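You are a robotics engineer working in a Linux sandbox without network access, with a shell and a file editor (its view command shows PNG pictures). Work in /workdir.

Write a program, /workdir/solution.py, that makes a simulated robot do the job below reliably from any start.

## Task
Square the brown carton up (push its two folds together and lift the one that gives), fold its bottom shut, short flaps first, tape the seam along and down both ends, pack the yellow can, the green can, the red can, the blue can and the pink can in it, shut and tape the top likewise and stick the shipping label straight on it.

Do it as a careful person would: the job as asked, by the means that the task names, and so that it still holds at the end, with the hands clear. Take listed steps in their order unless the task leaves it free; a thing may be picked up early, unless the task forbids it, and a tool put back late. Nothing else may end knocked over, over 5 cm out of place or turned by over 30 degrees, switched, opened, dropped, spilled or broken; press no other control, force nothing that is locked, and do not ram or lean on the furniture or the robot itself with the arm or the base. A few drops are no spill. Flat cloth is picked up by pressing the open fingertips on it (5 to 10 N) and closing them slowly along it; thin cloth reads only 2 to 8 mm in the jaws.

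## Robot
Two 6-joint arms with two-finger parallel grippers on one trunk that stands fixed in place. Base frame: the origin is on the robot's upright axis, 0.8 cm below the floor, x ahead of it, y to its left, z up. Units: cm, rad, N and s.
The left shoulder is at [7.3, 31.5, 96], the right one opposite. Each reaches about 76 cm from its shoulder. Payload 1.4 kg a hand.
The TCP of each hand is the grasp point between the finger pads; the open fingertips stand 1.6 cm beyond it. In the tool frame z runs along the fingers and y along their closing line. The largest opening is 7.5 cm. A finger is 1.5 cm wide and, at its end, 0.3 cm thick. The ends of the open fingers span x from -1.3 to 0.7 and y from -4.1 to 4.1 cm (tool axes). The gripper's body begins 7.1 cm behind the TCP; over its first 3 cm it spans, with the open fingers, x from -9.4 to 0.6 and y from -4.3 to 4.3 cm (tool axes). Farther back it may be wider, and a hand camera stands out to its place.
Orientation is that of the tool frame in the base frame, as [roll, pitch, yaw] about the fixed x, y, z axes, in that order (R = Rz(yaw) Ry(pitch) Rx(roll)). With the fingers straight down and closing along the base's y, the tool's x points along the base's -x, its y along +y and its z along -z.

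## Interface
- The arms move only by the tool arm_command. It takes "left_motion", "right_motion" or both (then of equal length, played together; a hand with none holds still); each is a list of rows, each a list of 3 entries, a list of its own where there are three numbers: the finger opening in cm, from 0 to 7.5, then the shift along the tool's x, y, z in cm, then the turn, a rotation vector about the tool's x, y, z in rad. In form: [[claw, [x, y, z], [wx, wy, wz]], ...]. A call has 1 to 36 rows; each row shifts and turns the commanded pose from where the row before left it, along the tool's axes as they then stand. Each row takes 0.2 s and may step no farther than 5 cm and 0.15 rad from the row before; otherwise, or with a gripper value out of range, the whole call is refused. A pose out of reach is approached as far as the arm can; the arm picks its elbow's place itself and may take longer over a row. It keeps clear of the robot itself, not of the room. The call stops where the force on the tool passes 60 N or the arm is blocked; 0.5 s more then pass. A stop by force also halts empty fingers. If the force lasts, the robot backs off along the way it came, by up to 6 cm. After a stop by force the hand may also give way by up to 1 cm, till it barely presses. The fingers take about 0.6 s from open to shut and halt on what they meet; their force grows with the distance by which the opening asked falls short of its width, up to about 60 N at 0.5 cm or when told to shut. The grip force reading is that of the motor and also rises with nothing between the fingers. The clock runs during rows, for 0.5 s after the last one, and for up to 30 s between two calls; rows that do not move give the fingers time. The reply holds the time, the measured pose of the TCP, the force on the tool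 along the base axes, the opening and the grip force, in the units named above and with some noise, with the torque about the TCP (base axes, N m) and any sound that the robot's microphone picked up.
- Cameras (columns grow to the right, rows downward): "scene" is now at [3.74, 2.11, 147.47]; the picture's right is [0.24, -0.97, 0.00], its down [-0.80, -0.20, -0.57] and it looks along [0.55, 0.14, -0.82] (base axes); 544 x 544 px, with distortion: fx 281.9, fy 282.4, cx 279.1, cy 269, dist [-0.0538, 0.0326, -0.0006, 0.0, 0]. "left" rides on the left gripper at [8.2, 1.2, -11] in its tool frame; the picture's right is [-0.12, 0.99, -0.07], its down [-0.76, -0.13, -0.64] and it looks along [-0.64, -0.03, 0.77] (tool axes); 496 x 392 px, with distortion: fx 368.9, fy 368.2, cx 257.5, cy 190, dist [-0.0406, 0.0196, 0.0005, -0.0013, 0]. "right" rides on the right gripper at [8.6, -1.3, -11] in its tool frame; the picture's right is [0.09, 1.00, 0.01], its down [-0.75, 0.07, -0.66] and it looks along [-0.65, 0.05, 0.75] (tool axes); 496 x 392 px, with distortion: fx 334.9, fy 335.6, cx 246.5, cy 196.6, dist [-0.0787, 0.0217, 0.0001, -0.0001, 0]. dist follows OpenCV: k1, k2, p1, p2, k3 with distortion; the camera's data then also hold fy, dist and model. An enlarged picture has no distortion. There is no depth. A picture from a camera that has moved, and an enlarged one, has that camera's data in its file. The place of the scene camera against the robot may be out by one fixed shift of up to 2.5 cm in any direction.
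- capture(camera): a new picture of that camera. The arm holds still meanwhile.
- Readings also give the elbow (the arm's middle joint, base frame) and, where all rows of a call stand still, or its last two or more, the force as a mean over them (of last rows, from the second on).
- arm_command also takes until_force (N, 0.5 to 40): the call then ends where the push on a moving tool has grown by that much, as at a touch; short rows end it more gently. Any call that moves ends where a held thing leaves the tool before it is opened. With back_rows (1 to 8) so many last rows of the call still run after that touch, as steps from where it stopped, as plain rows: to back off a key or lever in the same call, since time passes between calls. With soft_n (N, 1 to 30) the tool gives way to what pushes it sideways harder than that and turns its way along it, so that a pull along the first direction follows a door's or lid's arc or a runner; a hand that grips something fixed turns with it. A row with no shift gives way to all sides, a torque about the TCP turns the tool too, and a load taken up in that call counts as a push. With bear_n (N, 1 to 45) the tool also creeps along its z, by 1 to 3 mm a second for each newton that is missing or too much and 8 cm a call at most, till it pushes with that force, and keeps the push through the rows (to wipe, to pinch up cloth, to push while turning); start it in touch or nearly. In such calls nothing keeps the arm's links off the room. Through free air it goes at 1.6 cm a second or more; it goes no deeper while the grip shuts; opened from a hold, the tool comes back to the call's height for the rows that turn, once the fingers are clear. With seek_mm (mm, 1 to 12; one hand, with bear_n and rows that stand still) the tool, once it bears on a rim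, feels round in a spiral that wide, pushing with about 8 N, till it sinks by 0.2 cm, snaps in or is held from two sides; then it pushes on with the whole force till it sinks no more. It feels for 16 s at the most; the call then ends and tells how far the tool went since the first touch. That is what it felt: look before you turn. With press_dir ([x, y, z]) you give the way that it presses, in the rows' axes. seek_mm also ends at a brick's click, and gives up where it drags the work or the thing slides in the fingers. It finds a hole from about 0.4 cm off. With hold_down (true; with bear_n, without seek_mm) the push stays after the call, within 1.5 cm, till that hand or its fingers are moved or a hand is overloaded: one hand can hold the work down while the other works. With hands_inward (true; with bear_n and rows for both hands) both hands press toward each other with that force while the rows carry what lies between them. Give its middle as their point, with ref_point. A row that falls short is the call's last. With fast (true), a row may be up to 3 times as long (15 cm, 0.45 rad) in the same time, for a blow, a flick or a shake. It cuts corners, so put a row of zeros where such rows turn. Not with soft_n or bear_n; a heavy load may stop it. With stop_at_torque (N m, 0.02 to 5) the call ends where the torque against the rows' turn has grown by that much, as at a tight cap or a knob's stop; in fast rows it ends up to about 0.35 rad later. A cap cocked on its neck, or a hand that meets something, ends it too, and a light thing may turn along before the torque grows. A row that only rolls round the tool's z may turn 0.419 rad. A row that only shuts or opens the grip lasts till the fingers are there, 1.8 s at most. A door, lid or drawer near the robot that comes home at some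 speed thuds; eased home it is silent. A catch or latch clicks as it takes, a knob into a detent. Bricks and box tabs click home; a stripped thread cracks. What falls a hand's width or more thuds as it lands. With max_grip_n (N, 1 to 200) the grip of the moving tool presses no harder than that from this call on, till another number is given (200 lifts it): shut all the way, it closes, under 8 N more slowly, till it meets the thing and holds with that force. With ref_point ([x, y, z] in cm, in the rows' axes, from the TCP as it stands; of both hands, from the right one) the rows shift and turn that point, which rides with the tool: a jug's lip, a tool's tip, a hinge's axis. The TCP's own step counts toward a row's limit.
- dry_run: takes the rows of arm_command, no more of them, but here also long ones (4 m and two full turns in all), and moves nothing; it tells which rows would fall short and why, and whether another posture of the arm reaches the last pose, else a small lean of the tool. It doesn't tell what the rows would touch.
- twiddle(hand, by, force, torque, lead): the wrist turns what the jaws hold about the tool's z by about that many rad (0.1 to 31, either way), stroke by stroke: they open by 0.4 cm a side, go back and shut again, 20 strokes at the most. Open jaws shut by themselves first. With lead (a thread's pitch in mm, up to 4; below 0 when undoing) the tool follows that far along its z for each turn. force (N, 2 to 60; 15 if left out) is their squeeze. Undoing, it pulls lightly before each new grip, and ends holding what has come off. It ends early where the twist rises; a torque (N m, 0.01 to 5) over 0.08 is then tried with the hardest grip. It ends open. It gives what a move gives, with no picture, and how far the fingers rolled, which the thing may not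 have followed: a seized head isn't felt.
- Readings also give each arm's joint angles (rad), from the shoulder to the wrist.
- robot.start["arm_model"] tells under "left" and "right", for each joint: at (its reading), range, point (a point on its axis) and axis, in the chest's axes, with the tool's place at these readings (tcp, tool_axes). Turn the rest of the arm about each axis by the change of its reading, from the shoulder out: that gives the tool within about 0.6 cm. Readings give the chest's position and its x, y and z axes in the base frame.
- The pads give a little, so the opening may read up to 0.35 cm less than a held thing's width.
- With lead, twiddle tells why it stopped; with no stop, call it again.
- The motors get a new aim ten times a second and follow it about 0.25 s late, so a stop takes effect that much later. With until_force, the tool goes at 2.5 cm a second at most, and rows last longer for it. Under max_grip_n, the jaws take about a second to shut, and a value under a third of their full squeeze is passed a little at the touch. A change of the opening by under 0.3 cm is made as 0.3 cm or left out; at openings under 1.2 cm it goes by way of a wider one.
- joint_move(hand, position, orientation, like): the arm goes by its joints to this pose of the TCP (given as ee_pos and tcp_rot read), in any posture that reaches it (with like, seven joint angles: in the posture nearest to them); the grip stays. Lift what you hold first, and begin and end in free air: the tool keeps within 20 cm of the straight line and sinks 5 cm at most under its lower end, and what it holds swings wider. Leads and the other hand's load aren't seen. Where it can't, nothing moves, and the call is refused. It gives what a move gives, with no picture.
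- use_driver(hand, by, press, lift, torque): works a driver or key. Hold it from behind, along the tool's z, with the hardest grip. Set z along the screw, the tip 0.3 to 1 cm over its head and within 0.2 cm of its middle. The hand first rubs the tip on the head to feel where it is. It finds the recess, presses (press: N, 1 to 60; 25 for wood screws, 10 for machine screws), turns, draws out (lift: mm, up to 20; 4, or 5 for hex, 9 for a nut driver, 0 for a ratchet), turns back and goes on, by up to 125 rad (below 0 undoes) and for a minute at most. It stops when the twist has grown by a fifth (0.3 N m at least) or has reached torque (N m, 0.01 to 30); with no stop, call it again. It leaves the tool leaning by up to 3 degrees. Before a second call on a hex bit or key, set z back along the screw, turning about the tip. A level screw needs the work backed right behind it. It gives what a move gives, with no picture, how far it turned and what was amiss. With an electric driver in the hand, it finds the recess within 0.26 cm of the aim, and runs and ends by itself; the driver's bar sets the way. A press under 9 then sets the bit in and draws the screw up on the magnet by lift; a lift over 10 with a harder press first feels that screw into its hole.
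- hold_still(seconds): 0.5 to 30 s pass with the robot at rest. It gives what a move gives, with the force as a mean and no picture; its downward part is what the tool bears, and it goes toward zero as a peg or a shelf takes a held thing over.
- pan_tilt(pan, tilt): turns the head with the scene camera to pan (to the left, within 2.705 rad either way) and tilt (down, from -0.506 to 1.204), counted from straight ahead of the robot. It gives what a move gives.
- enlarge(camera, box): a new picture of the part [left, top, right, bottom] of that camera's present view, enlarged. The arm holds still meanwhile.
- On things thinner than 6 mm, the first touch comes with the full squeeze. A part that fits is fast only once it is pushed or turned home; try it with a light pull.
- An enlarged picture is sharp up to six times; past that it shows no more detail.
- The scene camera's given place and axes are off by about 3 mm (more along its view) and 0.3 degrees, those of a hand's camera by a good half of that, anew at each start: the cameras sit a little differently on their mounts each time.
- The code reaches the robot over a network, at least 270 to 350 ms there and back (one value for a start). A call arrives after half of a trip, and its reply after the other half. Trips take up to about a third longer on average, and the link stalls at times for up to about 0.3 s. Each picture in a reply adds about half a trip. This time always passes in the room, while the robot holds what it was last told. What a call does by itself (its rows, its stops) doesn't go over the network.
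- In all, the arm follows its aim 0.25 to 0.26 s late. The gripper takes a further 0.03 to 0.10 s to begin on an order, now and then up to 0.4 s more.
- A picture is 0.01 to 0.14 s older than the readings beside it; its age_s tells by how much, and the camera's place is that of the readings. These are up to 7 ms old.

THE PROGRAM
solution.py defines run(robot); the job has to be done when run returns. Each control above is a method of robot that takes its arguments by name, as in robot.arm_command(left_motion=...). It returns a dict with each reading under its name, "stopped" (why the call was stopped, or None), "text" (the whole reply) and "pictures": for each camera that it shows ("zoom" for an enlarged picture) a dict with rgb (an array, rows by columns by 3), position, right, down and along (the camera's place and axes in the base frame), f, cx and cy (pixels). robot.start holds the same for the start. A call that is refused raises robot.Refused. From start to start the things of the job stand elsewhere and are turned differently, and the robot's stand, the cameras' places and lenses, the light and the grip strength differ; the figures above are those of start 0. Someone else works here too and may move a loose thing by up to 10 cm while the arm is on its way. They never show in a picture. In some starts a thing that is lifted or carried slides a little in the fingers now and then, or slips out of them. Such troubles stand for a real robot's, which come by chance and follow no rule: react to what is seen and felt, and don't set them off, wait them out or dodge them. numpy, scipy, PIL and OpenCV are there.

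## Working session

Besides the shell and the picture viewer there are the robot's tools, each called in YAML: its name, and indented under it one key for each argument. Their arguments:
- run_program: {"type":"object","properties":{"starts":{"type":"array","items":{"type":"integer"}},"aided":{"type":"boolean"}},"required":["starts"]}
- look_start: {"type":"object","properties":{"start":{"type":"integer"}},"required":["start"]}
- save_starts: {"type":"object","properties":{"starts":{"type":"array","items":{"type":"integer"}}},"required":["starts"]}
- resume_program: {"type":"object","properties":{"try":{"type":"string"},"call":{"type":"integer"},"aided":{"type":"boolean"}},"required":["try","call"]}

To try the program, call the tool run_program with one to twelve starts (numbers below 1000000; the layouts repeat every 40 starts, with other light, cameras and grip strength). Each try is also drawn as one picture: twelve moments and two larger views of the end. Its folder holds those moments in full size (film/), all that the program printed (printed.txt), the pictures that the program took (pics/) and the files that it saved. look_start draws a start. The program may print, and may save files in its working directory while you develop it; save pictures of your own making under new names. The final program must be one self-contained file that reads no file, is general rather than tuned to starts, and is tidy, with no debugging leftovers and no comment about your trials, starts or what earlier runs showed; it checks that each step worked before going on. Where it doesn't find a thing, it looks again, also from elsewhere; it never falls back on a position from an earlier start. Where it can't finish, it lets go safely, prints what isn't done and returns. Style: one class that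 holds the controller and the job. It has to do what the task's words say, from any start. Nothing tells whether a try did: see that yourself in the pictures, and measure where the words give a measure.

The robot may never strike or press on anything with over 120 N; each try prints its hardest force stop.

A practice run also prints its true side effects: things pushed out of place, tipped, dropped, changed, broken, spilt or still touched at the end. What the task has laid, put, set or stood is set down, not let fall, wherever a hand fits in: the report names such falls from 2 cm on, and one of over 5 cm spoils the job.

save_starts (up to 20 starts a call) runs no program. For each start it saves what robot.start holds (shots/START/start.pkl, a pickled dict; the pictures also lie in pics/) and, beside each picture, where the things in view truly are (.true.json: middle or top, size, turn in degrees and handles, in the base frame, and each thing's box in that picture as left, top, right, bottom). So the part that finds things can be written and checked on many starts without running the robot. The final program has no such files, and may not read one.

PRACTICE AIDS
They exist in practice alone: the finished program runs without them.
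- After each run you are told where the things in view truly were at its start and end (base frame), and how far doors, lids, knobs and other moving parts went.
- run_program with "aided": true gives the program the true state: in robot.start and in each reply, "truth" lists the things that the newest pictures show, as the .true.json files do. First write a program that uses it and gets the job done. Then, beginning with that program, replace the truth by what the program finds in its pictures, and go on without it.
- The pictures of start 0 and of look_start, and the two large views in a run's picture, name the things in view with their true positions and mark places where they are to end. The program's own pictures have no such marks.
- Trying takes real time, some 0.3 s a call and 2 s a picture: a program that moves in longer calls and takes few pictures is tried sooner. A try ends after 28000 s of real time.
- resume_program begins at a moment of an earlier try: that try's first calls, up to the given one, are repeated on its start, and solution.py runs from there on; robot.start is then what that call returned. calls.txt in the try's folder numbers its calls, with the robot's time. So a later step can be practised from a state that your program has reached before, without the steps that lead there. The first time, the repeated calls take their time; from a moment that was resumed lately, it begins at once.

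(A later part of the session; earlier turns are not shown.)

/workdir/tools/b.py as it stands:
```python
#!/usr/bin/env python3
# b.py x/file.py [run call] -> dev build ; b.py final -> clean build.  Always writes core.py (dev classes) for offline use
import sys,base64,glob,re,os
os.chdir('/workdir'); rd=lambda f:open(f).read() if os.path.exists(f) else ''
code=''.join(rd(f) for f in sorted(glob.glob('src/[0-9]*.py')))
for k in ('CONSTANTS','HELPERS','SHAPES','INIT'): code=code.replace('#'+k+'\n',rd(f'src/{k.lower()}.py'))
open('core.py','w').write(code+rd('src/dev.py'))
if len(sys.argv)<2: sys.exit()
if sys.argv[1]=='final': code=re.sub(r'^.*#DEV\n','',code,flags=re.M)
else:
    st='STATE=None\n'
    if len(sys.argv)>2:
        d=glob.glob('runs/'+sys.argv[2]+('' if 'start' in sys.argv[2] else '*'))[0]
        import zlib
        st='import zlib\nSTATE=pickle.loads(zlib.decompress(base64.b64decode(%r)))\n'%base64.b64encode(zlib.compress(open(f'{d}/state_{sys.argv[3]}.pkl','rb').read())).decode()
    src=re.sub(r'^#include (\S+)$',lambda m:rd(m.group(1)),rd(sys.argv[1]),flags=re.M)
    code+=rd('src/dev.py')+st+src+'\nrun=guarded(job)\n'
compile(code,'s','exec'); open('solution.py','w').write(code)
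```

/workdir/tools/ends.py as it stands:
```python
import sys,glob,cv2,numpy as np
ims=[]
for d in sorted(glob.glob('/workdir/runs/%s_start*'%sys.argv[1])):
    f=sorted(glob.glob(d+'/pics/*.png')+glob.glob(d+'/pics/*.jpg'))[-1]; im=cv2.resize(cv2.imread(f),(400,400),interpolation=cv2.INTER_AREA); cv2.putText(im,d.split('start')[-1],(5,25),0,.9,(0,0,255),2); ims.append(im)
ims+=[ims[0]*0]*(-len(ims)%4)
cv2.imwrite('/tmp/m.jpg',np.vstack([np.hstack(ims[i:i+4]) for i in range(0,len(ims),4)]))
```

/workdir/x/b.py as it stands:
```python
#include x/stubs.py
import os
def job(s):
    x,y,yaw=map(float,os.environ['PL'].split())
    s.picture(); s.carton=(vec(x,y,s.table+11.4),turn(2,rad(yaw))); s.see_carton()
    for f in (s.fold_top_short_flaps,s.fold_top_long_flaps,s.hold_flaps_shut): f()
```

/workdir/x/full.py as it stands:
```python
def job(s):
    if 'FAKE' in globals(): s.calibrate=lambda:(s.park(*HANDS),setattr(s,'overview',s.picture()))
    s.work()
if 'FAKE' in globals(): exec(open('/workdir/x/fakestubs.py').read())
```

View /tmp/m.jpg

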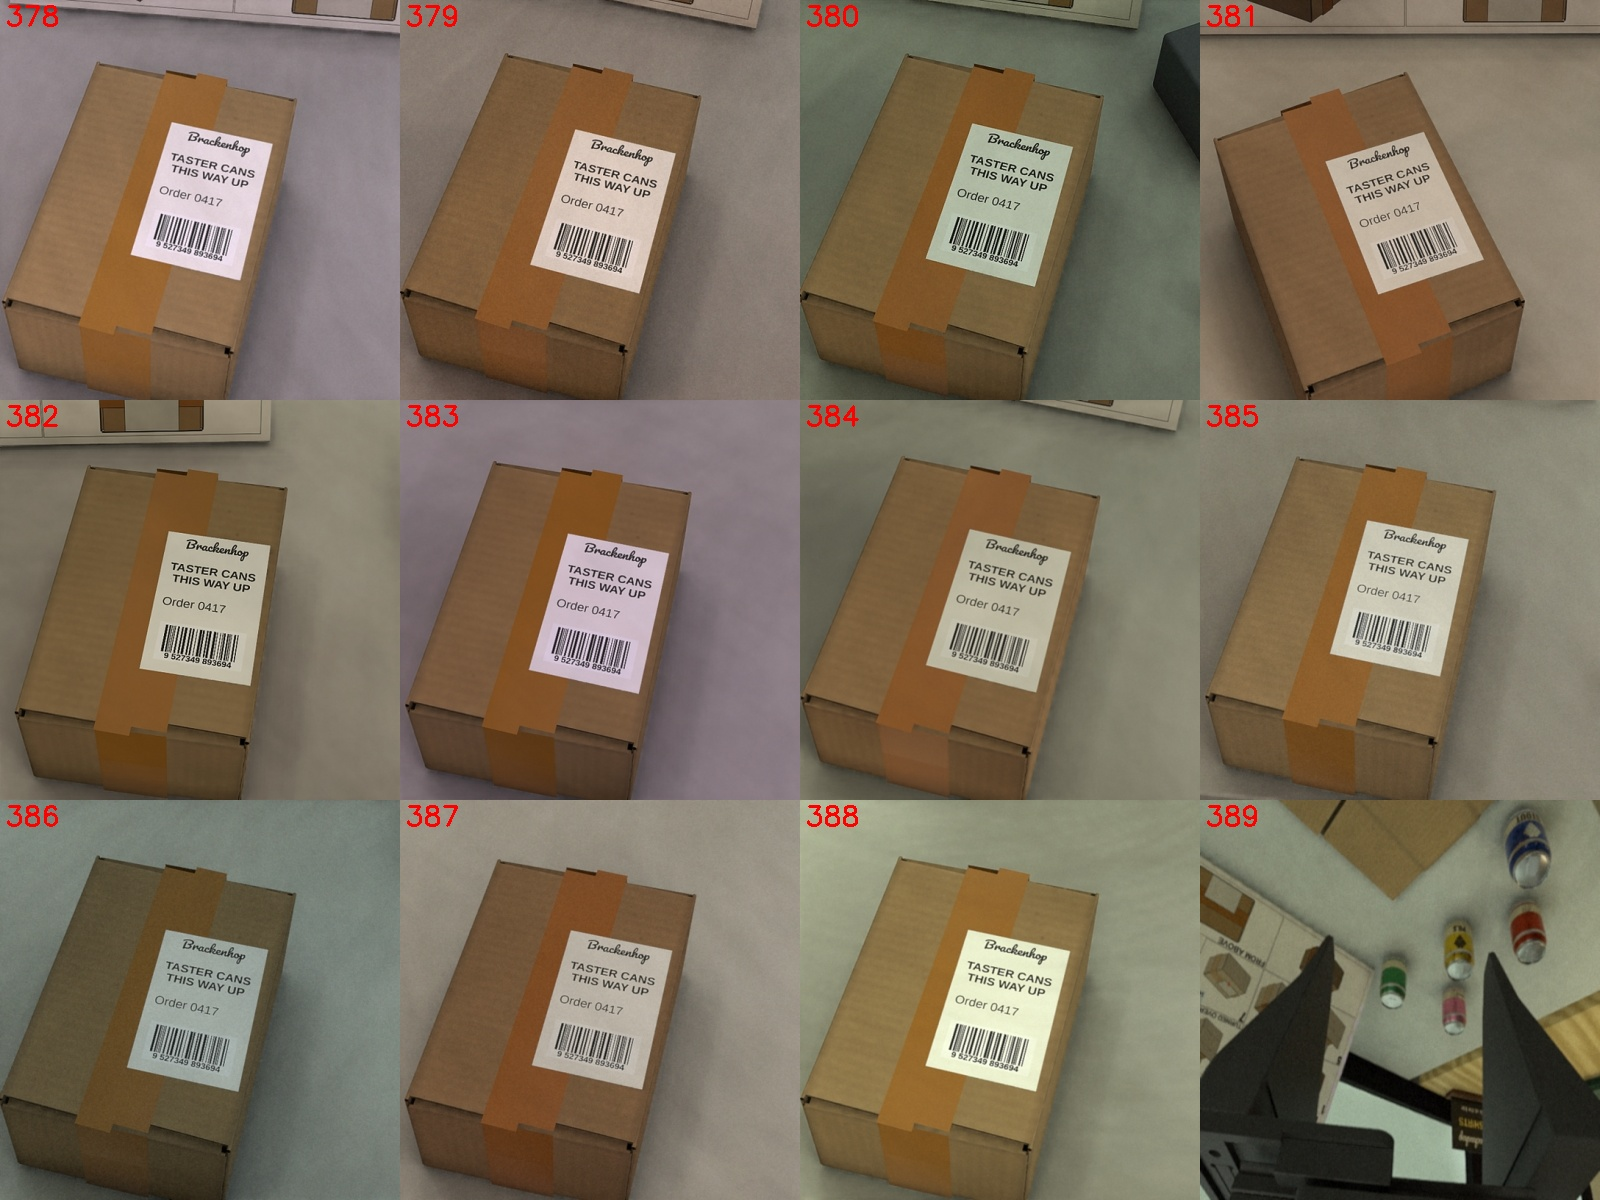

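```bash
cd /workdir && python3 tools/b.py x/full.py
```

```text
(no output)
```

run_program:
  starts: [389,390,391,392,393,394,395,396,397,398,399,400]
  aided: true

```text
start 389: the program ran to its end; ended at 1292 s after 572 calls; force stops 0; side effects: none; picture: runs/132_start389/film.png
truly, at the start (base frame, cm): brown carton middle [42.1, -1.0, 73.9], turned -89.0 degrees; yellow can middle [50.2, 22.1, 77.9], turned -42.0 degrees; brown carton inside top [37.1, -1.1, 81.6], turned -89.0 degrees; green can middle [65.3, 19.4, 77.9], turned 119.0 degrees; red can middle [39.0, 26.8, 77.9], turned 146.0 degrees; blue can middle [33.0, 14.8, 77.9], turned -40.0 degrees; pink can middle [61.1, 34.7, 77.9], turned -178.0 degrees; shipping label middle [55.3, -45.1, 81.2], turned -86.0 degrees; brown carton front bottom flap middle [32.7, -1.1, 73.9], turned to 0.0 degrees (shut 90.0, open 0.0); brown carton left bottom flap middle [33.1, 1.9, 74.5], turned to 0.0 degrees (shut 90.0, open 0.0); brown carton back bottom flap middle [32.9, -16.1, 74.8], turned to 0.0 degrees (shut 90.0, open 0.0); brown carton left wall middle [42.0, 2.0, 74.5], turned to 2.0 degrees (shut 90.0, open 0.0); brown carton back wall middle [42.2, -16.0, 74.8], turned to 178.0 degrees (shut 90.0, open 0.0); brown carton left top flap middle [51.0, 2.1, 74.5], turned to 0.0 degrees (shut 90.0, open 0.0); brown carton front top flap middle [51.5, -0.9, 73.9], turned to 0.0 degrees (shut 90.0, open 0.0); brown carton back top flap middle [51.6, -15.9, 74.8], turned to 0.0 degrees (shut 90.0, open 0.0)
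truly, at the end (base frame, cm): brown carton middle [38.8, -7.3, 79.4], turned 164.0 degrees; yellow can middle [45.7, -4.0, 78.6], turned -64.0 degrees; green can middle [39.5, -2.6, 78.2], turned -126.0 degrees; red can middle [32.6, -0.6, 78.6], turned -140.0 degrees; blue can middle [45.0, 2.9, 78.6], turned -136.0 degrees; pink can middle [37.4, 5.2, 78.6], turned -114.0 degrees; shipping label middle [39.5, -2.7, 85.2], turned -105.0 degrees; red tape gun middle [37.0, -43.8, 76.6], turned -81.0 degrees; label feeder middle [57.9, -45.0, 77.5], turned -86.0 degrees
truly, parts that move: brown carton front bottom flap turns from 90 (shut) to 0 (open) degrees: 0 at the start, -12.9 to 90.5 on the way, 90 at the end; brown carton left bottom flap turns from 90 (shut) to 0 (open) degrees: 0 at the start, -0.2 to 161.4 on the way, 89.7 at the end; brown carton back bottom flap turns from 90 (shut) to 0 (open) degrees: 0 at the start, -12.7 to 90.5 on the way, 90 at the end; brown carton left wall turns from 90 (shut) to 0 (open) degrees: 2 at the start, 2 to 135 on the way, 87.4 at the end; brown carton back wall turns from 90 (shut) to 0 (open) degrees: 178 at the start, 45 to 178 on the way, 92.6 at the end; brown carton left top flap turns from 90 (shut) to 0 (open) degrees: 0 at the start, -1.1 to 103.5 on the way, 89.9 at the end; brown carton front top flap turns from 90 (shut) to 0 (open) degrees: 0 at the start, -13 to 90.3 on the way, 90.2 at the end; brown carton back top flap turns from 90 (shut) to 0 (open) degrees: 0 at the start, -13.6 to 90.3 on the way, 90.2 at the end
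Trying again: the green can slipped out of the hand.
The carton is packed, taped and labelled.

start 390: the program ran to its end; ended at 1296 s after 592 calls; force stops 0; side effects: none; picture: runs/132_start390/film.png
truly, at the start (base frame, cm): brown carton middle [44.5, 1.6, 73.6], turned -74.0 degrees; yellow can middle [69.1, 6.7, 78.1], turned 80.0 degrees; brown carton inside top [39.7, 0.2, 81.3], turned -74.0 degrees; green can middle [45.9, 22.6, 78.1], turned 10.0 degrees; red can middle [70.5, 40.3, 78.1], turned -176.0 degrees; blue can middle [68.0, 16.7, 78.1], turned 101.0 degrees; pink can middle [53.9, 29.5, 78.1], turned -67.0 degrees; shipping label middle [59.9, -31.9, 81.0], turned -102.0 degrees; brown carton left bottom flap middle [35.0, 1.9, 74.3], turned to 0.0 degrees (shut 90.0, open 0.0); brown carton front bottom flap middle [35.5, -1.1, 73.6], turned to 0.0 degrees (shut 90.0, open 0.0); brown carton back bottom flap middle [39.7, -15.4, 74.5], turned to 0.0 degrees (shut 90.0, open 0.0); brown carton left wall middle [43.6, 4.5, 74.3], turned to 2.0 degrees (shut 90.0, open 0.0); brown carton back wall middle [48.7, -12.8, 74.5], turned to 178.0 degrees (shut 90.0, open 0.0); brown carton left top flap middle [52.3, 7.0, 74.3], turned to 0.0 degrees (shut 90.0, open 0.0); brown carton front top flap middle [53.5, 4.3, 73.6], turned to 0.0 degrees (shut 90.0, open 0.0); brown carton back top flap middle [57.7, -10.1, 74.5], turned to 0.0 degrees (shut 90.0, open 0.0)
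truly, at the end (base frame, cm): brown carton middle [42.5, -7.4, 79.2], turned 166.0 degrees; yellow can middle [48.3, -4.1, 78.8], turned 148.0 degrees; green can middle [42.9, -3.3, 78.5], turned -148.0 degrees; red can middle [35.8, -1.5, 78.8], turned -96.0 degrees; blue can middle [48.2, 3.2, 78.8], turned 128.0 degrees; pink can middle [40.8, 5.2, 78.8], turned -134.0 degrees; shipping label middle [43.1, -2.9, 84.9], turned -103.0 degrees; red tape gun middle [37.6, -36.7, 76.3], turned -74.0 degrees; label feeder middle [62.4, -32.5, 77.2], turned -102.0 degrees
truly, parts that move: brown carton left bottom flap turns from 90 (shut) to 0 (open) degrees: 0 at the start, 0 to 161.7 on the way, 89.7 at the end; brown carton front bottom flap turns from 90 (shut) to 0 (open) degrees: 0 at the start, -11.5 to 90.4 on the way, 90 at the end; brown carton back bottom flap turns from 90 (shut) to 0 (open) degrees: 0 at the start, -14.2 to 90.4 on the way, 90 at the end; brown carton left wall turns from 90 (shut) to 0 (open) degrees: 2 at the start, 2 to 135 on the way, 87.4 at the end; brown carton back wall turns from 90 (shut) to 0 (open) degrees: 178 at the start, 45 to 178 on the way, 92.6 at the end; brown carton left top flap turns from 90 (shut) to 0 (open) degrees: 0 at the start, -1.2 to 95.2 on the way, 89.9 at the end; brown carton front top flap turns from 90 (shut) to 0 (open) degrees: 0 at the start, -12.5 to 90.3 on the way, 90.2 at the end; brown carton back top flap turns from 90 (shut) to 0 (open) degrees: 0 at the start, -12.7 to 90.3 on the way, 90.2 at the end
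Trying again: the fingers missed the pink can.
The carton is packed, taped and labelled.

start 391: the program ran to its end; ended at 1190 s after 533 calls; force stops 0; side effects: none; picture: runs/132_start391/film.png
truly, at the start (base frame, cm): yellow can middle [33.8, 54.2, 77.6], turned 41.0 degrees; brown carton inside top [44.8, 8.4, 80.9], turned -107.0 degrees; green can middle [44.7, 25.8, 77.6], turned -41.0 degrees; red can middle [50.9, 36.0, 77.6], turned -129.0 degrees; blue can middle [61.6, 32.4, 77.6], turned 142.0 degrees; pink can middle [33.0, 37.6, 77.6], turned -6.0 degrees; shipping label middle [55.7, -29.6, 80.5], turned -70.0 degrees; red tape gun middle [33.0, -36.1, 75.9], turned -49.0 degrees; label feeder middle [58.1, -28.7, 76.8], turned -70.0 degrees; brown carton left bottom flap middle [41.8, 12.5, 73.8], turned to 0.0 degrees (shut 90.0, open 0.0); brown carton right bottom flap middle [35.5, -7.5, 73.5], turned to -0.0 degrees (shut 90.0, open 0.0); brown carton right wall middle [44.1, -10.3, 73.5], turned to 2.0 degrees (shut 90.0, open 0.0); brown carton front bottom flap middle [40.6, 9.7, 73.2], turned to 0.0 degrees (shut 90.0, open 0.0); brown carton back wall middle [45.0, -7.4, 74.1], turned to 178.0 degrees (shut 90.0, open 0.0); brown carton back bottom flap middle [36.1, -4.6, 74.1], turned to 0.0 degrees (shut 90.0, open 0.0); brown carton back top flap middle [54.0, -10.2, 74.1], turned to 0.0 degrees (shut 90.0, open 0.0)
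truly, at the end (base frame, cm): brown carton middle [41.4, -7.4, 78.8], turned 166.0 degrees; yellow can middle [47.9, -4.6, 78.3], turned 53.0 degrees; green can middle [41.4, -3.7, 78.0], turned -155.0 degrees; red can middle [34.7, -1.9, 78.3], turned -39.0 degrees; pink can middle [39.5, 4.6, 78.3], turned -130.0 degrees; shipping label middle [42.6, -2.6, 84.6], turned -102.0 degrees; red tape gun middle [35.6, -36.5, 75.9], turned -54.0 degrees; label feeder middle [58.1, -28.7, 76.8], turned -70.0 degrees
truly, parts that move: brown carton left bottom flap turns from 90 (shut) to 0 (open) degrees: 0 at the start, -0.3 to 162.5 on the way, 89.7 at the end; brown carton right bottom flap turns from 90 (shut) to 0 (open) degrees: -0 at the start, -6.8 to 161.4 on the way, 89.7 at the end; brown carton right wall turns from 90 (shut) to 0 (open) degrees: 2 at the start, 2 to 135 on the way, 87.4 at the end; brown carton front bottom flap turns from 90 (shut) to 0 (open) degrees: 0 at the start, -11.6 to 90.4 on the way, 90 at the end; brown carton back wall turns from 90 (shut) to 0 (open) degrees: 178 at the start, 45 to 178 on the way, 92.6 at the end; brown carton back bottom flap turns from 90 (shut) to 0 (open) degrees: 0 at the start, -13.7 to 90.4 on the way, 90 at the end; brown carton back top flap turns from 90 (shut) to 0 (open) degrees: 0 at the start, -12.9 to 90.3 on the way, 90.2 at the end; brown carton left wall turns from 90 (shut) to 0 (open) degrees: 2 at the start, 2 to 135 on the way, 87.4 at the end
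The carton is packed, taped and labelled.

start 392: the program ran to its end; ended at 1261 s after 583 calls; force stops 0; side effects: none; picture: runs/132_start392/film.png
truly, at the start (base frame, cm): brown carton middle [47.3, 3.2, 74.1], turned -87.0 degrees; yellow can middle [58.7, 30.3, 78.5], turned 176.0 degrees; brown carton inside top [42.3, 3.0, 81.7], turned -87.0 degrees; green can middle [46.3, 35.5, 78.5], turned 113.0 degrees; red can middle [23.7, 22.9, 78.5], turned -61.0 degrees; blue can middle [37.2, 25.8, 78.5], turned 25.0 degrees; pink can middle [29.3, 32.5, 78.5], turned -78.0 degrees; shipping label middle [55.8, -42.5, 81.4], turned -62.0 degrees; red tape gun middle [27.1, -35.8, 76.8], turned -102.0 degrees; brown carton right bottom flap middle [39.1, -15.2, 74.3], turned to -0.0 degrees (shut 90.0, open 0.0); label feeder middle [58.1, -41.2, 77.6], turned -62.0 degrees; brown carton back bottom flap middle [38.6, -12.2, 75.0], turned to 0.0 degrees (shut 90.0, open 0.0); brown carton back wall middle [48.0, -11.8, 75.0], turned to 178.0 degrees (shut 90.0, open 0.0)
truly, at the end (base frame, cm): brown carton middle [46.6, -4.2, 79.6], turned -152.0 degrees; yellow can middle [50.2, 1.8, 79.2], turned -179.0 degrees; green can middle [43.9, -1.2, 78.8], turned -118.0 degrees; red can middle [37.8, -4.1, 79.2], turned -108.0 degrees; blue can middle [44.1, 7.4, 79.2], turned -58.0 degrees; pink can middle [36.9, 4.1, 79.2], turned 179.0 degrees; shipping label middle [44.1, -0.4, 85.4], turned -63.0 degrees; red tape gun middle [26.4, -36.1, 76.8], turned -102.0 degrees; label feeder middle [58.1, -41.2, 77.6], turned -62.0 degrees
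truly, parts that move: brown carton right bottom flap turns from 90 (shut) to 0 (open) degrees: -0 at the start, -6.5 to 161.6 on the way, 89.7 at the end; brown carton back bottom flap turns from 90 (shut) to 0 (open) degrees: 0 at the start, -13.6 to 90.4 on the way, 90 at the end; brown carton back wall turns from 90 (shut) to 0 (open) degrees: 178 at the start, 45 to 178 on the way, 92.6 at the end; brown carton left top flap turns from 90 (shut) to 0 (open) degrees: 0 at the start, -0.3 to 96.6 on the way, 89.9 at the end; brown carton left wall turns from 90 (shut) to 0 (open) degrees: 2 at the start, 2 to 135 on the way, 87.4 at the end; brown carton front top flap turns from 90 (shut) to 0 (open) degrees: 0 at the start, -12.9 to 90.3 on the way, 90.2 at the end; brown carton left bottom flap turns from 90 (shut) to 0 (open) degrees: 0 at the start, -0.1 to 161 on the way, 89.7 at the end; brown carton front bottom flap turns from 90 (shut) to 0 (open) degrees: 0 at the start, -13.5 to 90.4 on the way, 90 at the end
The carton is packed, taped and labelled.

start 393: the program ran to its end; ended at 1236 s after 545 calls; force stops 0; side effects: none; picture: runs/132_start393/film.png
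truly, at the start (base frame, cm): yellow can middle [26.6, 45.1, 77.7], turned -16.0 degrees; brown carton inside top [45.3, 12.4, 81.4], turned -111.0 degrees; green can middle [39.6, 33.6, 77.7], turned 152.0 degrees; red can middle [48.0, 32.0, 77.7], turned 156.0 degrees; blue can middle [57.6, 42.0, 77.7], turned -100.0 degrees; pink can middle [37.7, 45.1, 77.7], turned 143.0 degrees; shipping label middle [56.8, -28.3, 81.0], turned -70.0 degrees; brown carton back bottom flap middle [35.7, 0.0, 74.6], turned to 0.0 degrees (shut 90.0, open 0.0); brown carton back wall middle [44.4, -3.4, 74.6], turned to 178.0 degrees (shut 90.0, open 0.0); brown carton front bottom flap middle [41.2, 14.0, 73.7], turned to 0.0 degrees (shut 90.0, open 0.0); brown carton left bottom flap middle [42.6, 16.7, 74.4], turned to 0.0 degrees (shut 90.0, open 0.0); brown carton back top flap middle [53.2, -6.8, 74.6], turned to 0.0 degrees (shut 90.0, open 0.0); brown carton left wall middle [51.0, 13.4, 74.4], turned to 2.0 degrees (shut 90.0, open 0.0); red tape gun middle [37.1, -29.6, 76.4], turned -81.0 degrees; brown carton front top flap middle [58.7, 7.1, 73.7], turned to 0.0 degrees (shut 90.0, open 0.0); brown carton left top flap middle [59.4, 10.1, 74.4], turned to 0.0 degrees (shut 90.0, open 0.0)
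truly, at the end (base frame, cm): brown carton middle [40.8, -7.8, 79.3], turned 168.0 degrees; yellow can middle [47.5, -4.2, 78.5], turned -137.0 degrees; green can middle [40.9, -3.8, 78.1], turned -40.0 degrees; red can middle [34.1, -1.7, 78.5], turned -16.0 degrees; blue can middle [46.5, 3.0, 78.4], turned -171.0 degrees; pink can middle [38.4, 4.2, 78.5], turned 61.0 degrees; shipping label middle [41.1, -3.0, 85.1], turned -102.0 degrees; red tape gun middle [36.3, -29.7, 76.4], turned -82.0 degrees
truly, parts that move: brown carton back bottom flap turns from 90 (shut) to 0 (open) degrees: 0 at the start, -12.6 to 90.4 on the way, 90 at the end; brown carton back wall turns from 90 (shut) to 0 (open) degrees: 178 at the start, 45 to 178 on the way, 92.6 at the end; brown carton front bottom flap turns from 90 (shut) to 0 (open) degrees: 0 at the start, -13.1 to 90.5 on the way, 90 at the end; brown carton left bottom flap turns from 90 (shut) to 0 (open) degrees: 0 at the start, -0.6 to 162 on the way, 89.7 at the end; brown carton back top flap turns from 90 (shut) to 0 (open) degrees: 0 at the start, -13.2 to 90.3 on the way, 90.2 at the end; brown carton left wall turns from 90 (shut) to 0 (open) degrees: 2 at the start, 2 to 135 on the way, 87.4 at the end; brown carton front top flap turns from 90 (shut) to 0 (open) degrees: 0 at the start, -13.2 to 90.3 on the way, 90.2 at the end; brown carton left top flap turns from 90 (shut) to 0 (open) degrees: 0 at the start, -1.2 to 102.3 on the way, 89.9 at the end
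The carton is packed, taped and labelled.

start 394: the program ran to its end; ended at 1361 s after 632 calls; force stops 0; side effects: none; picture: runs/132_start394/film.png
truly, at the start (base frame, cm): yellow can middle [38.7, 26.2, 78.8], turned 59.0 degrees; brown carton inside top [44.8, 3.6, 82.0], turned -101.0 degrees; green can middle [32.5, 11.0, 78.8], turned 117.0 degrees; red can middle [53.4, 22.3, 78.8], turned 38.0 degrees; blue can middle [67.9, 29.1, 78.8], turned 6.0 degrees; pink can middle [54.2, 36.7, 78.8], turned -136.0 degrees; brown carton back bottom flap middle [37.6, -10.3, 75.2], turned to 0.0 degrees (shut 90.0, open 0.0); brown carton front bottom flap middle [40.4, 4.5, 74.3], turned to 0.0 degrees (shut 90.0, open 0.0); brown carton back wall middle [46.8, -12.0, 75.2], turned to 178.0 degrees (shut 90.0, open 0.0); brown carton left bottom flap middle [41.4, 7.4, 74.9], turned to 0.0 degrees (shut 90.0, open 0.0); brown carton left wall middle [50.2, 5.7, 74.9], turned to 2.0 degrees (shut 90.0, open 0.0); red tape gun middle [31.6, -36.8, 77.0], turned -67.0 degrees; brown carton back top flap middle [56.1, -13.8, 75.2], turned to 0.0 degrees (shut 90.0, open 0.0); brown carton front top flap middle [58.9, 1.0, 74.3], turned to 0.0 degrees (shut 90.0, open 0.0); brown carton left top flap middle [59.0, 4.0, 74.9], turned to 0.0 degrees (shut 90.0, open 0.0)
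truly, at the end (base frame, cm): brown carton middle [43.4, -4.2, 79.8], turned -162.0 degrees; yellow can middle [47.0, 1.3, 79.5], turned 106.0 degrees; green can middle [41.1, -0.4, 79.2], turned 119.0 degrees; red can middle [34.6, -2.7, 79.5], turned -126.0 degrees; pink can middle [35.1, 5.5, 79.5], turned 91.0 degrees; shipping label middle [41.4, -0.3, 85.7], turned -72.0 degrees; red tape gun middle [31.6, -37.4, 77.0], turned -66.0 degrees; label feeder middle [60.5, -44.2, 77.9], turned -76.0 degrees
truly, parts that move: brown carton back bottom flap turns from 90 (shut) to 0 (open) degrees: 0 at the start, -13.5 to 90.4 on the way, 90 at the end; brown carton front bottom flap turns from 90 (shut) to 0 (open) degrees: 0 at the start, -12.5 to 90.4 on the way, 90 at the end; brown carton back wall turns from 90 (shut) to 0 (open) degrees: 178 at the start, 45 to 178 on the way, 92.6 at the end; brown carton left bottom flap turns from 90 (shut) to 0 (open) degrees: 0 at the start, -0.4 to 161.4 on the way, 89.7 at the end; brown carton left wall turns from 90 (shut) to 0 (open) degrees: 2 at the start, 2 to 135 on the way, 87.4 at the end; brown carton back top flap turns from 90 (shut) to 0 (open) degrees: 0 at the start, -12.5 to 90.3 on the way, 90.2 at the end; brown carton front top flap turns from 90 (shut) to 0 (open) degrees: 0 at the start, -13.3 to 90.3 on the way, 90.2 at the end; brown carton left top flap turns from 90 (shut) to 0 (open) degrees: 0 at the start, -0.6 to 94.7 on the way, 89.9 at the end
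Trying again: the green can slipped out of the hand.
Trying again: the carton does not follow the hands.
The carton is packed, taped and labelled.

start 395: the program ran to its end; ended at 1193 s after 539 calls; force stops 0; side effects: none; picture: runs/132_start395/film.png
truly, at the start (base frame, cm): brown carton middle [40.1, 9.3, 74.4], turned -67.0 degrees; yellow can middle [50.4, 24.6, 78.5], turned 20.0 degrees; brown carton inside top [35.6, 7.3, 82.1], turned -67.0 degrees; green can middle [47.6, 34.3, 78.5], turned 143.0 degrees; red can middle [61.3, 34.0, 78.5], turned 95.0 degrees; blue can middle [40.8, 38.1, 78.5], turned 172.0 degrees; pink can middle [51.1, 44.8, 78.5], turned -153.0 degrees; brown carton back bottom flap middle [37.4, -8.2, 75.3], turned to 0.0 degrees (shut 90.0, open 0.0); brown carton front bottom flap middle [31.5, 5.6, 74.4], turned to 0.0 degrees (shut 90.0, open 0.0); brown carton left bottom flap middle [30.7, 8.5, 75.0], turned to 0.0 degrees (shut 90.0, open 0.0); brown carton back wall middle [46.0, -4.5, 75.3], turned to 178.0 degrees (shut 90.0, open 0.0); brown carton left wall middle [39.0, 12.0, 75.0], turned to 2.0 degrees (shut 90.0, open 0.0); brown carton back top flap middle [54.6, -0.9, 75.3], turned to 0.0 degrees (shut 90.0, open 0.0); brown carton left top flap middle [47.2, 15.6, 75.0], turned to 0.0 degrees (shut 90.0, open 0.0); brown carton front top flap middle [48.8, 12.9, 74.4], turned to 0.0 degrees (shut 90.0, open 0.0)
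truly, at the end (base frame, cm): brown carton middle [40.0, -6.8, 80.0], turned 164.0 degrees; yellow can middle [46.8, -4.5, 79.2], turned 25.0 degrees; green can middle [40.0, -2.6, 78.9], turned -152.0 degrees; red can middle [33.5, -0.9, 79.2], turned -112.0 degrees; blue can middle [46.0, 3.3, 79.2], turned 16.0 degrees; pink can middle [38.7, 5.6, 79.2], turned 101.0 degrees; shipping label middle [41.2, -2.3, 85.7], turned -104.0 degrees; red tape gun middle [43.9, -44.5, 77.1], turned -92.0 degrees; label feeder middle [61.7, -46.1, 78.0], turned -87.0 degrees
truly, parts that move: brown carton back bottom flap turns from 90 (shut) to 0 (open) degrees: 0 at the start, -15.3 to 90.4 on the way, 90 at the end; brown carton front bottom flap turns from 90 (shut) to 0 (open) degrees: 0 at the start, -12.6 to 90.4 on the way, 90 at the end; brown carton left bottom flap turns from 90 (shut) to 0 (open) degrees: 0 at the start, -1.8 to 160.7 on the way, 89.7 at the end; brown carton back wall turns from 90 (shut) to 0 (open) degrees: 178 at the start, 45 to 178 on the way, 92.6 at the end; brown carton left wall turns from 90 (shut) to 0 (open) degrees: 2 at the start, 2 to 135 on the way, 87.4 at the end; brown carton back top flap turns from 90 (shut) to 0 (open) degrees: 0 at the start, -13.5 to 90.3 on the way, 90.2 at the end; brown carton left top flap turns from 90 (shut) to 0 (open) degrees: 0 at the start, -0.3 to 101 on the way, 89.9 at the end; brown carton front top flap turns from 90 (shut) to 0 (open) degrees: 0 at the start, -13.6 to 90.3 on the way, 90.2 at the end
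The carton is packed, taped and labelled.

start 396: the program ran to its end; ended at 1250 s after 563 calls; force stops 0; side effects: none; picture: runs/132_start396/film.png
truly, at the start (base frame, cm): brown carton middle [40.1, 2.5, 73.3], turned -102.0 degrees; yellow can middle [60.1, 0.9, 77.3], turned -137.0 degrees; brown carton inside top [35.3, 3.5, 81.0], turned -102.0 degrees; green can middle [62.2, 16.2, 77.3], turned 105.0 degrees; red can middle [27.7, 32.3, 77.3], turned -5.0 degrees; blue can middle [44.2, 21.0, 77.3], turned 87.0 degrees; pink can middle [54.8, 25.1, 77.3], turned -163.0 degrees; shipping label middle [51.8, -31.5, 80.7], turned -103.0 degrees; red tape gun middle [37.3, -43.7, 76.1], turned -80.0 degrees; label feeder middle [54.3, -32.1, 76.9], turned -103.0 degrees; brown carton right wall middle [36.4, -15.1, 73.6], turned to 2.0 degrees (shut 90.0, open 0.0); brown carton right bottom flap middle [27.6, -13.2, 73.6], turned to -0.0 degrees (shut 90.0, open 0.0); brown carton right top flap middle [45.2, -17.0, 73.6], turned to -0.0 degrees (shut 90.0, open 0.0); brown carton back wall middle [37.0, -12.1, 74.3], turned to 178.0 degrees (shut 90.0, open 0.0); brown carton back bottom flap middle [27.8, -10.2, 74.3], turned to 0.0 degrees (shut 90.0, open 0.0); brown carton back top flap middle [46.2, -14.1, 74.3], turned to 0.0 degrees (shut 90.0, open 0.0)
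truly, at the end (base frame, cm): brown carton middle [40.0, -7.0, 78.9], turned 165.0 degrees; yellow can middle [46.6, -3.9, 78.0], turned -101.0 degrees; green can middle [40.2, -2.6, 77.6], turned -23.0 degrees; red can middle [33.6, -1.0, 78.0], turned -77.0 degrees; blue can middle [46.2, 3.8, 78.0], turned 53.0 degrees; pink can middle [38.6, 6.1, 78.0], turned -88.0 degrees; shipping label middle [40.5, -2.7, 84.7], turned -105.0 degrees; red tape gun middle [37.2, -43.7, 76.1], turned -78.0 degrees; label feeder middle [54.3, -32.0, 76.9], turned -103.0 degrees
truly, parts that move: brown carton right wall turns from 90 (shut) to 0 (open) degrees: 2 at the start, 2 to 135 on the way, 87.4 at the end; brown carton right bottom flap turns from 90 (shut) to 0 (open) degrees: -0 at the start, -7 to 160 on the way, 89.7 at the end; brown carton right top flap turns from 90 (shut) to 0 (open) degrees: -0 at the start, -0 to 104.1 on the way, 89.9 at the end; brown carton back wall turns from 90 (shut) to 0 (open) degrees: 178 at the start, 45 to 178 on the way, 92.6 at the end; brown carton back bottom flap turns from 90 (shut) to 0 (open) degrees: 0 at the start, -13.2 to 90.4 on the way, 90 at the end; brown carton back top flap turns from 90 (shut) to 0 (open) degrees: 0 at the start, -13.8 to 90.3 on the way, 90.3 at the end; brown carton left top flap turns from 90 (shut) to 0 (open) degrees: 0 at the start, -0.8 to 104.1 on the way, 89.9 at the end; brown carton left wall turns from 90 (shut) to 0 (open) degrees: 2 at the start, 2 to 135 on the way, 87.4 at the end
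The carton is packed, taped and labelled.

start 397: the program ran to its end; ended at 1280 s after 563 calls; force stops 0; side effects: none; picture: runs/132_start397/film.png
truly, at the start (base frame, cm): brown carton middle [48.6, 14.2, 74.5], turned -75.0 degrees; yellow can middle [42.2, 32.5, 78.6], turned 170.0 degrees; brown carton inside top [43.8, 13.0, 82.2], turned -75.0 degrees; green can middle [47.3, 44.3, 78.6], turned -36.0 degrees; red can middle [55.8, 44.3, 78.6], turned -98.0 degrees; blue can middle [57.2, 35.6, 78.6], turned 27.0 degrees; pink can middle [67.5, 47.8, 78.6], turned -74.0 degrees; shipping label middle [62.2, -17.8, 81.8], turned -62.0 degrees; red tape gun middle [46.7, -32.6, 77.2], turned -64.0 degrees; brown carton right bottom flap middle [44.4, -5.4, 74.7], turned to -0.0 degrees (shut 90.0, open 0.0); brown carton back bottom flap middle [43.3, -2.6, 75.4], turned to 0.0 degrees (shut 90.0, open 0.0); label feeder middle [64.5, -16.6, 78.1], turned -62.0 degrees; brown carton right wall middle [53.1, -3.2, 74.7], turned to 2.0 degrees (shut 90.0, open 0.0); brown carton back wall middle [52.3, -0.3, 75.4], turned to 178.0 degrees (shut 90.0, open 0.0); brown carton back top flap middle [61.4, 2.1, 75.4], turned to 0.0 degrees (shut 90.0, open 0.0); brown carton front bottom flap middle [39.5, 11.9, 74.5], turned to 0.0 degrees (shut 90.0, open 0.0)
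truly, at the end (base frame, cm): brown carton middle [41.3, -6.8, 80.0], turned 162.0 degrees; yellow can middle [48.2, -4.3, 79.3], turned -116.0 degrees; green can middle [41.6, -2.6, 78.9], turned -72.0 degrees; red can middle [35.1, -0.4, 79.3], turned -32.0 degrees; blue can middle [47.7, 3.0, 79.3], turned -91.0 degrees; pink can middle [40.3, 5.7, 79.3], turned -142.0 degrees; shipping label middle [42.1, -2.4, 85.8], turned -107.0 degrees; red tape gun middle [46.4, -32.8, 77.2], turned -65.0 degrees
truly, parts that move: brown carton right bottom flap turns from 90 (shut) to 0 (open) degrees: -0 at the start, -6.6 to 159.8 on the way, 89.7 at the end; brown carton back bottom flap turns from 90 (shut) to 0 (open) degrees: 0 at the start, -13 to 90.5 on the way, 90 at the end; brown carton right wall turns from 90 (shut) to 0 (open) degrees: 2 at the start, 2 to 135 on the way, 87.4 at the end; brown carton back wall turns from 90 (shut) to 0 (open) degrees: 178 at the start, 45 to 178 on the way, 92.6 at the end; brown carton back top flap turns from 90 (shut) to 0 (open) degrees: 0 at the start, -13.3 to 90.3 on the way, 90.2 at the end; brown carton front bottom flap turns from 90 (shut) to 0 (open) degrees: 0 at the start, -12.6 to 90.5 on the way, 90 at the end; brown carton left top flap turns from 90 (shut) to 0 (open) degrees: 0 at the start, -1 to 101.5 on the way, 89.9 at the end; brown carton front top flap turns from 90 (shut) to 0 (open) degrees: 0 at the start, -12.9 to 90.3 on the way, 90.2 at the end
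The carton is packed, taped and labelled.

start 398: the program ran to its end; ended at 1241 s after 567 calls; force stops 0; side effects: none; picture: runs/132_start398/film.png
truly, at the start (base frame, cm): brown carton middle [42.6, 4.3, 74.9], turned -87.0 degrees; yellow can middle [58.4, 36.0, 78.8], turned -33.0 degrees; brown carton inside top [37.7, 4.1, 82.5], turned -87.0 degrees; green can middle [43.1, 31.4, 78.8], turned 50.0 degrees; red can middle [30.8, 17.3, 78.8], turned -136.0 degrees; blue can middle [47.8, 19.1, 78.8], turned -32.0 degrees; pink can middle [60.7, 24.2, 78.8], turned -108.0 degrees; brown carton back bottom flap middle [34.0, -11.1, 75.8], turned to 0.0 degrees (shut 90.0, open 0.0); brown carton front bottom flap middle [33.3, 3.9, 74.9], turned to 0.0 degrees (shut 90.0, open 0.0); brown carton left bottom flap middle [33.5, 6.9, 75.5], turned to 0.0 degrees (shut 90.0, open 0.0); brown carton back wall middle [43.3, -10.6, 75.8], turned to 178.0 degrees (shut 90.0, open 0.0); brown carton left wall middle [42.5, 7.3, 75.5], turned to 2.0 degrees (shut 90.0, open 0.0); brown carton back top flap middle [52.7, -10.2, 75.8], turned to 0.0 degrees (shut 90.0, open 0.0); brown carton front top flap middle [52.0, 4.8, 74.9], turned to 0.0 degrees (shut 90.0, open 0.0); brown carton left top flap middle [51.5, 7.8, 75.5], turned to 0.0 degrees (shut 90.0, open 0.0); red tape gun middle [39.1, -40.3, 77.6], turned -44.0 degrees
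truly, at the end (base frame, cm): brown carton middle [39.7, -7.9, 80.4], turned 167.0 degrees; yellow can middle [46.2, -3.9, 79.5], turned -63.0 degrees; green can middle [39.9, -3.2, 79.2], turned 52.0 degrees; red can middle [33.1, -2.0, 79.5], turned -47.0 degrees; blue can middle [45.3, 3.2, 79.5], turned -94.0 degrees; pink can middle [37.6, 4.6, 79.5], turned -170.0 degrees; shipping label middle [40.2, -3.3, 86.2], turned -103.0 degrees; red tape gun middle [38.7, -40.2, 77.6], turned -43.0 degrees; label feeder middle [59.3, -40.4, 78.4], turned -87.0 degrees
truly, parts that move: brown carton back bottom flap turns from 90 (shut) to 0 (open) degrees: 0 at the start, -13.5 to 90.4 on the way, 90 at the end; brown carton front bottom flap turns from 90 (shut) to 0 (open) degrees: 0 at the start, -12.6 to 90.4 on the way, 90 at the end; brown carton left bottom flap turns from 90 (shut) to 0 (open) degrees: 0 at the start, -0.6 to 160.6 on the way, 89.7 at the end; brown carton back wall turns from 90 (shut) to 0 (open) degrees: 178 at the start, 45 to 178 on the way, 92.6 at the end; brown carton left wall turns from 90 (shut) to 0 (open) degrees: 2 at the start, 2 to 135 on the way, 87.4 at the end; brown carton back top flap turns from 90 (shut) to 0 (open) degrees: 0 at the start, -13.2 to 90.3 on the way, 90.2 at the end; brown carton front top flap turns from 90 (shut) to 0 (open) degrees: 0 at the start, -13.4 to 90.7 on the way, 90.2 at the end; brown carton left top flap turns from 90 (shut) to 0 (open) degrees: 0 at the start, -1.2 to 103.8 on the way, 89.9 at the end
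The carton is packed, taped and labelled.

start 399: the program ran to its end; ended at 1242 s after 573 calls; force stops 0; side effects: none; picture: runs/132_start399/film.png
truly, at the start (base frame, cm): brown carton middle [44.7, 2.7, 75.1], turned -66.0 degrees; yellow can middle [32.7, 22.7, 79.1], turned 169.0 degrees; brown carton inside top [40.1, 0.6, 82.8], turned -66.0 degrees; green can middle [42.1, 19.6, 79.1], turned 51.0 degrees; red can middle [29.1, 38.9, 79.1], turned 107.0 degrees; blue can middle [49.7, 36.4, 79.1], turned -140.0 degrees; pink can middle [60.4, 22.8, 79.1], turned -105.0 degrees; brown carton left bottom flap middle [35.2, 1.7, 75.7], turned to 0.0 degrees (shut 90.0, open 0.0); brown carton front bottom flap middle [36.1, -1.2, 75.1], turned to 0.0 degrees (shut 90.0, open 0.0); brown carton left wall middle [43.4, 5.4, 75.7], turned to 2.0 degrees (shut 90.0, open 0.0); brown carton back bottom flap middle [42.3, -14.8, 76.0], turned to 0.0 degrees (shut 90.0, open 0.0); brown carton back wall middle [50.9, -10.9, 76.0], turned to 178.0 degrees (shut 90.0, open 0.0); brown carton left top flap middle [51.6, 9.2, 75.7], turned to 0.0 degrees (shut 90.0, open 0.0); brown carton front top flap middle [53.2, 6.6, 75.1], turned to 0.0 degrees (shut 90.0, open 0.0); brown carton back top flap middle [59.4, -7.1, 76.0], turned to 0.0 degrees (shut 90.0, open 0.0)
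truly, at the end (base frame, cm): brown carton middle [45.8, -3.9, 80.6], turned -155.0 degrees; yellow can middle [49.0, 3.1, 79.8], turned 133.0 degrees; green can middle [43.1, -0.4, 79.5], turned -60.0 degrees; red can middle [36.8, -3.4, 79.8], turned -137.0 degrees; blue can middle [43.6, 8.3, 79.8], turned -105.0 degrees; pink can middle [36.2, 4.6, 79.8], turned -71.0 degrees; shipping label middle [43.5, 1.0, 86.4], turned -65.0 degrees; red tape gun middle [41.5, -44.7, 77.8], turned -79.0 degrees; label feeder middle [60.6, -45.7, 78.7], turned -79.0 degrees
truly, parts that move: brown carton left bottom flap turns from 90 (shut) to 0 (open) degrees: 0 at the start, -1.1 to 161.6 on the way, 89.7 at the end; brown carton front bottom flap turns from 90 (shut) to 0 (open) degrees: 0 at the start, -12.6 to 90.5 on the way, 90 at the end; brown carton left wall turns from 90 (shut) to 0 (open) degrees: 2 at the start, 2 to 135 on the way, 87.4 at the end; brown carton back bottom flap turns from 90 (shut) to 0 (open) degrees: 0 at the start, -13.8 to 90.5 on the way, 90 at the end; brown carton back wall turns from 90 (shut) to 0 (open) degrees: 178 at the start, 45 to 178 on the way, 92.6 at the end; brown carton left top flap turns from 90 (shut) to 0 (open) degrees: 0 at the start, -1.2 to 102.5 on the way, 89.9 at the end; brown carton front top flap turns from 90 (shut) to 0 (open) degrees: 0 at the start, -12.7 to 90.3 on the way, 90.3 at the end; brown carton back top flap turns from 90 (shut) to 0 (open) degrees: 0 at the start, -13 to 90.3 on the way, 90.2 at the end
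The carton is packed, taped and labelled.

start 400: the program ran to its end; ended at 1303 s after 585 calls; force stops 0; side effects: none; picture: runs/132_start400/film.png
truly, at the start (base frame, cm): yellow can middle [70.8, 23.1, 78.9], turned -8.0 degrees; brown carton inside top [47.7, 11.4, 82.6], turned -113.0 degrees; green can middle [45.0, 26.4, 78.9], turned 112.0 degrees; red can middle [62.0, 33.3, 78.9], turned -85.0 degrees; blue can middle [42.2, 44.9, 78.9], turned -5.0 degrees; pink can middle [60.8, 46.1, 78.9], turned 63.0 degrees; brown carton back bottom flap middle [37.8, -0.7, 75.9], turned to 0.0 degrees (shut 90.0, open 0.0); brown carton back wall middle [46.5, -4.4, 75.9], turned to 178.0 degrees (shut 90.0, open 0.0); brown carton front bottom flap middle [43.7, 13.1, 74.9], turned to 0.0 degrees (shut 90.0, open 0.0); brown carton left bottom flap middle [45.2, 15.7, 75.6], turned to 0.0 degrees (shut 90.0, open 0.0); brown carton back top flap middle [55.1, -8.0, 75.9], turned to 0.0 degrees (shut 90.0, open 0.0); brown carton left wall middle [53.5, 12.2, 75.6], turned to 2.0 degrees (shut 90.0, open 0.0); brown carton front top flap middle [60.9, 5.8, 74.9], turned to 0.0 degrees (shut 90.0, open 0.0); brown carton left top flap middle [61.8, 8.7, 75.6], turned to 0.0 degrees (shut 90.0, open 0.0); red tape gun middle [47.3, -33.6, 77.7], turned -20.0 degrees
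truly, at the end (base frame, cm): brown carton middle [40.8, -7.7, 80.5], turned 166.0 degrees; yellow can middle [47.7, -4.1, 79.6], turned -6.0 degrees; green can middle [41.2, -2.6, 79.3], turned -39.0 degrees; red can middle [34.7, -1.2, 79.7], turned -58.0 degrees; pink can middle [38.9, 5.2, 79.6], turned 109.0 degrees; shipping label middle [43.3, -3.5, 86.3], turned -102.0 degrees; red tape gun middle [47.1, -33.3, 77.7], turned -20.0 degrees
truly, parts that move: brown carton back bottom flap turns from 90 (shut) to 0 (open) degrees: 0 at the start, -14 to 90.5 on the way, 90 at the end; brown carton back wall turns from 90 (shut) to 0 (open) degrees: 178 at the start, 45 to 178 on the way, 92.6 at the end; brown carton front bottom flap turns from 90 (shut) to 0 (open) degrees: 0 at the start, -11.8 to 90.5 on the way, 90 at the end; brown carton left bottom flap turns from 90 (shut) to 0 (open) degrees: 0 at the start, -0.6 to 161.1 on the way, 89.7 at the end; brown carton back top flap turns from 90 (shut) to 0 (open) degrees: 0 at the start, -13.8 to 90.3 on the way, 90.2 at the end; brown carton left wall turns from 90 (shut) to 0 (open) degrees: 2 at the start, 2 to 135 on the way, 87.4 at the end; brown carton front top flap turns from 90 (shut) to 0 (open) degrees: 0 at the start, -13 to 90.6 on the way, 90.2 at the end; brown carton left top flap turns from 90 (shut) to 0 (open) degrees: 0 at the start, -1 to 103.1 on the way, 89.9 at the end
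Trying again: the yellow can is out of reach.
The carton is packed, taped and labelled.
```

```bash
cd /workdir; rm -f /tmp/m.jpg; python3 tools/ends.py 132; python3 -c "
import cv2; im=cv2.imread('/tmp/m.jpg'); cv2.imwrite('/tmp/m.jpg',cv2.resize(im,None,fx=0.6,fy=0.6,interpolation=3))"; for k in 394 400; do echo == $k; grep -n -i "retry\|again" runs/132_start$k/log.txt | cut -c1-150; done; cat src/70_label.py
```

```text
== 394
== 400

    # ------------------------------------------------------------------ the label

    @staticmethod
    def at_label(camera, pitch, opening):
        """The aim (label frame) with one finger over and one under the label's free end."""
        return touch(vec(1.4 - LABEL[0] / 2, 0, -0.15), turn(1, rad(pitch)) @ frame(X, camera * Y), opening)

    def laying_label(self, camera, droop, opening=0):
        """The aim (frame of the label's place) that has the far end of the drooping label on the carton."""
        return touch(5 * X - turn(1, rad(droop)) @ X * 9.5, self.at_label(camera, 22, 0)[1], opening)

    def label_plan(self):
        """The carton's pose, the side of the right hand's camera and its pitch that suit the feeder's place."""
        def worth(plan):
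            pose, camera, pitch = plan
            pinch = self.at_label(camera, pitch, 2.5)
            aims = [placed(self.label, changed(pinch, way)) for way in (NIL, -4 * X, 10 * Z)]
            points, radii = self.balls_at('right', *aims)
            carton = pose[0] - HEIGHT / 2 * Z, pose[1], vec(LENGTH, WIDTH, HEIGHT) / 2 + 0.3
            gap = min(*self.gaps((points, radii), 'feeder', 'carton').values(), (box_gap(points, carton) - radii).min())
            if pose is not self.carton:
                clasping = self.balls_at('right', self.clasp(pose, 1, 'right', 1))
                gap = min(gap, *self.gaps(clasping, 'carton').values())
            margin = self.margin('right', *aims, *[placed(pose, self.laying_label(camera, droop)) for droop in (8, 50)])
            return min(margin, 0.2) + min(gap, 0.7) / 5 - pitch / 200 - apart(pose, self.carton) / 300

        poses = [self.carton] + [self.on_bench(1, y, 22) for y in (3, 6, 9)]
        return max(product(poses, (-1, 1), (30, 38)), key=worth)

    def take_label(self):
        self.park(*HANDS)
        self.see_label()
        pose, camera, pitch = self.label_plan()
        self.log('plan', pose[0], deg(yaw_of(pose)), camera, pitch)  #DEV
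        self.slide_carton(pose)
        self.park('left')
        aim = self.at_label(camera, pitch, 2.5)
        for _ in range(4):
            before = self.label
            self.travel('right', changed(aim, vec(-4, 0, 0.6)), self.label)
            self.see_label()
            if norm(self.label[0] - before[0]) < 1.5 and self.aim['right'][2] == aim[2]:
                self.move(self.label, 0.7, right=aim)
                self.move(self.label, 0.3, right=changed(aim, 0.8 * Z, 0), dwell=2)
                self.move(self.label, 1, right=changed(aim, vec(-1, 0, 14), 0))
                balls = vec((-2, 0, -1.5), (2, -2, -3), (2, 2, -3), (1, -2, -5), (1, 2, -5)) - aim[0]
                self.held['right'] = {'name': 'label', 'tip': FINGERTIP, 'weight': 0, 'middle': NIL, 'camera': camera,
                                      'balls': np.c_[balls @ aim[1], [4] * 5]}
                self.picture('right')  #DEV
                if not self.label_lies_at(self.label, 1.5):
                    return
                self.held['right'] = None
        raise RuntimeError('the label could not be taken')

    def label_place(self):
        return self.carton[0] - 3 * self.carton[1][:, 1], self.carton[1]

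    @staticmethod
    def dab(x, y, height=0, force=0, lean=0.35):
        """The left hand's aim (frame of the label's place) for pressing the label on."""
        return touch(vec(x, y, height + 0.3), frame(vec(0.08, -lean, -1), Y), 3, -force * Z)

    def lay_label(self):
        """Lays it on a long flap from its far end on, and pins it with the left hand while the right one lets go."""
        if self.label is None:
            return
        if not self.held['right']:
            self.take_label()
        lay, pin = partial(self.laying_label, self.held['right']['camera']), partial(self.dab, 3, 1.5, lean=0.65)
        self.approach(right=lambda: changed(lay(36), vec(0, -3, 5)))
        place = self.label_place()
        self.move(place, 0.7, right=[lay(droop) for droop in (36, 28, 20, 14, 8)])
        self.held['right'] = self.label = None
        self.travel('left', pin(6), place)
        self.move(place, 1, left=[pin(), pin(0, 9)], dwell=1)
        self.move(place, 0.5, right=[changed(lay(8, 1.5), way) for way in (0.7 * Z, vec(-5, 0, 1.5))])
        self.nudge('right', vec(0, -3, 4))
        self.park('right')
        self.move(place, left=[pin(), pin(3)])

    def press_label(self):
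        place = self.label_place()
        self.travel('left', self.dab(3, 0, 4), place)
        for y, x in product((0, -2.5, 2.5), (3.2, 1.6, 0, -1.6, -3.2)):
            down = [self.dab(x, y, 1.2), self.dab(x, y), self.dab(x, y, 0, 12)]
            self.move(place, left=down + down[::-1])
        self.nudge('left', 6 * Z)
        self.park('left')
        if not self.label_lies_at(place, 3.5):
            raise RuntimeError('the label does not lie straight on the carton')
```

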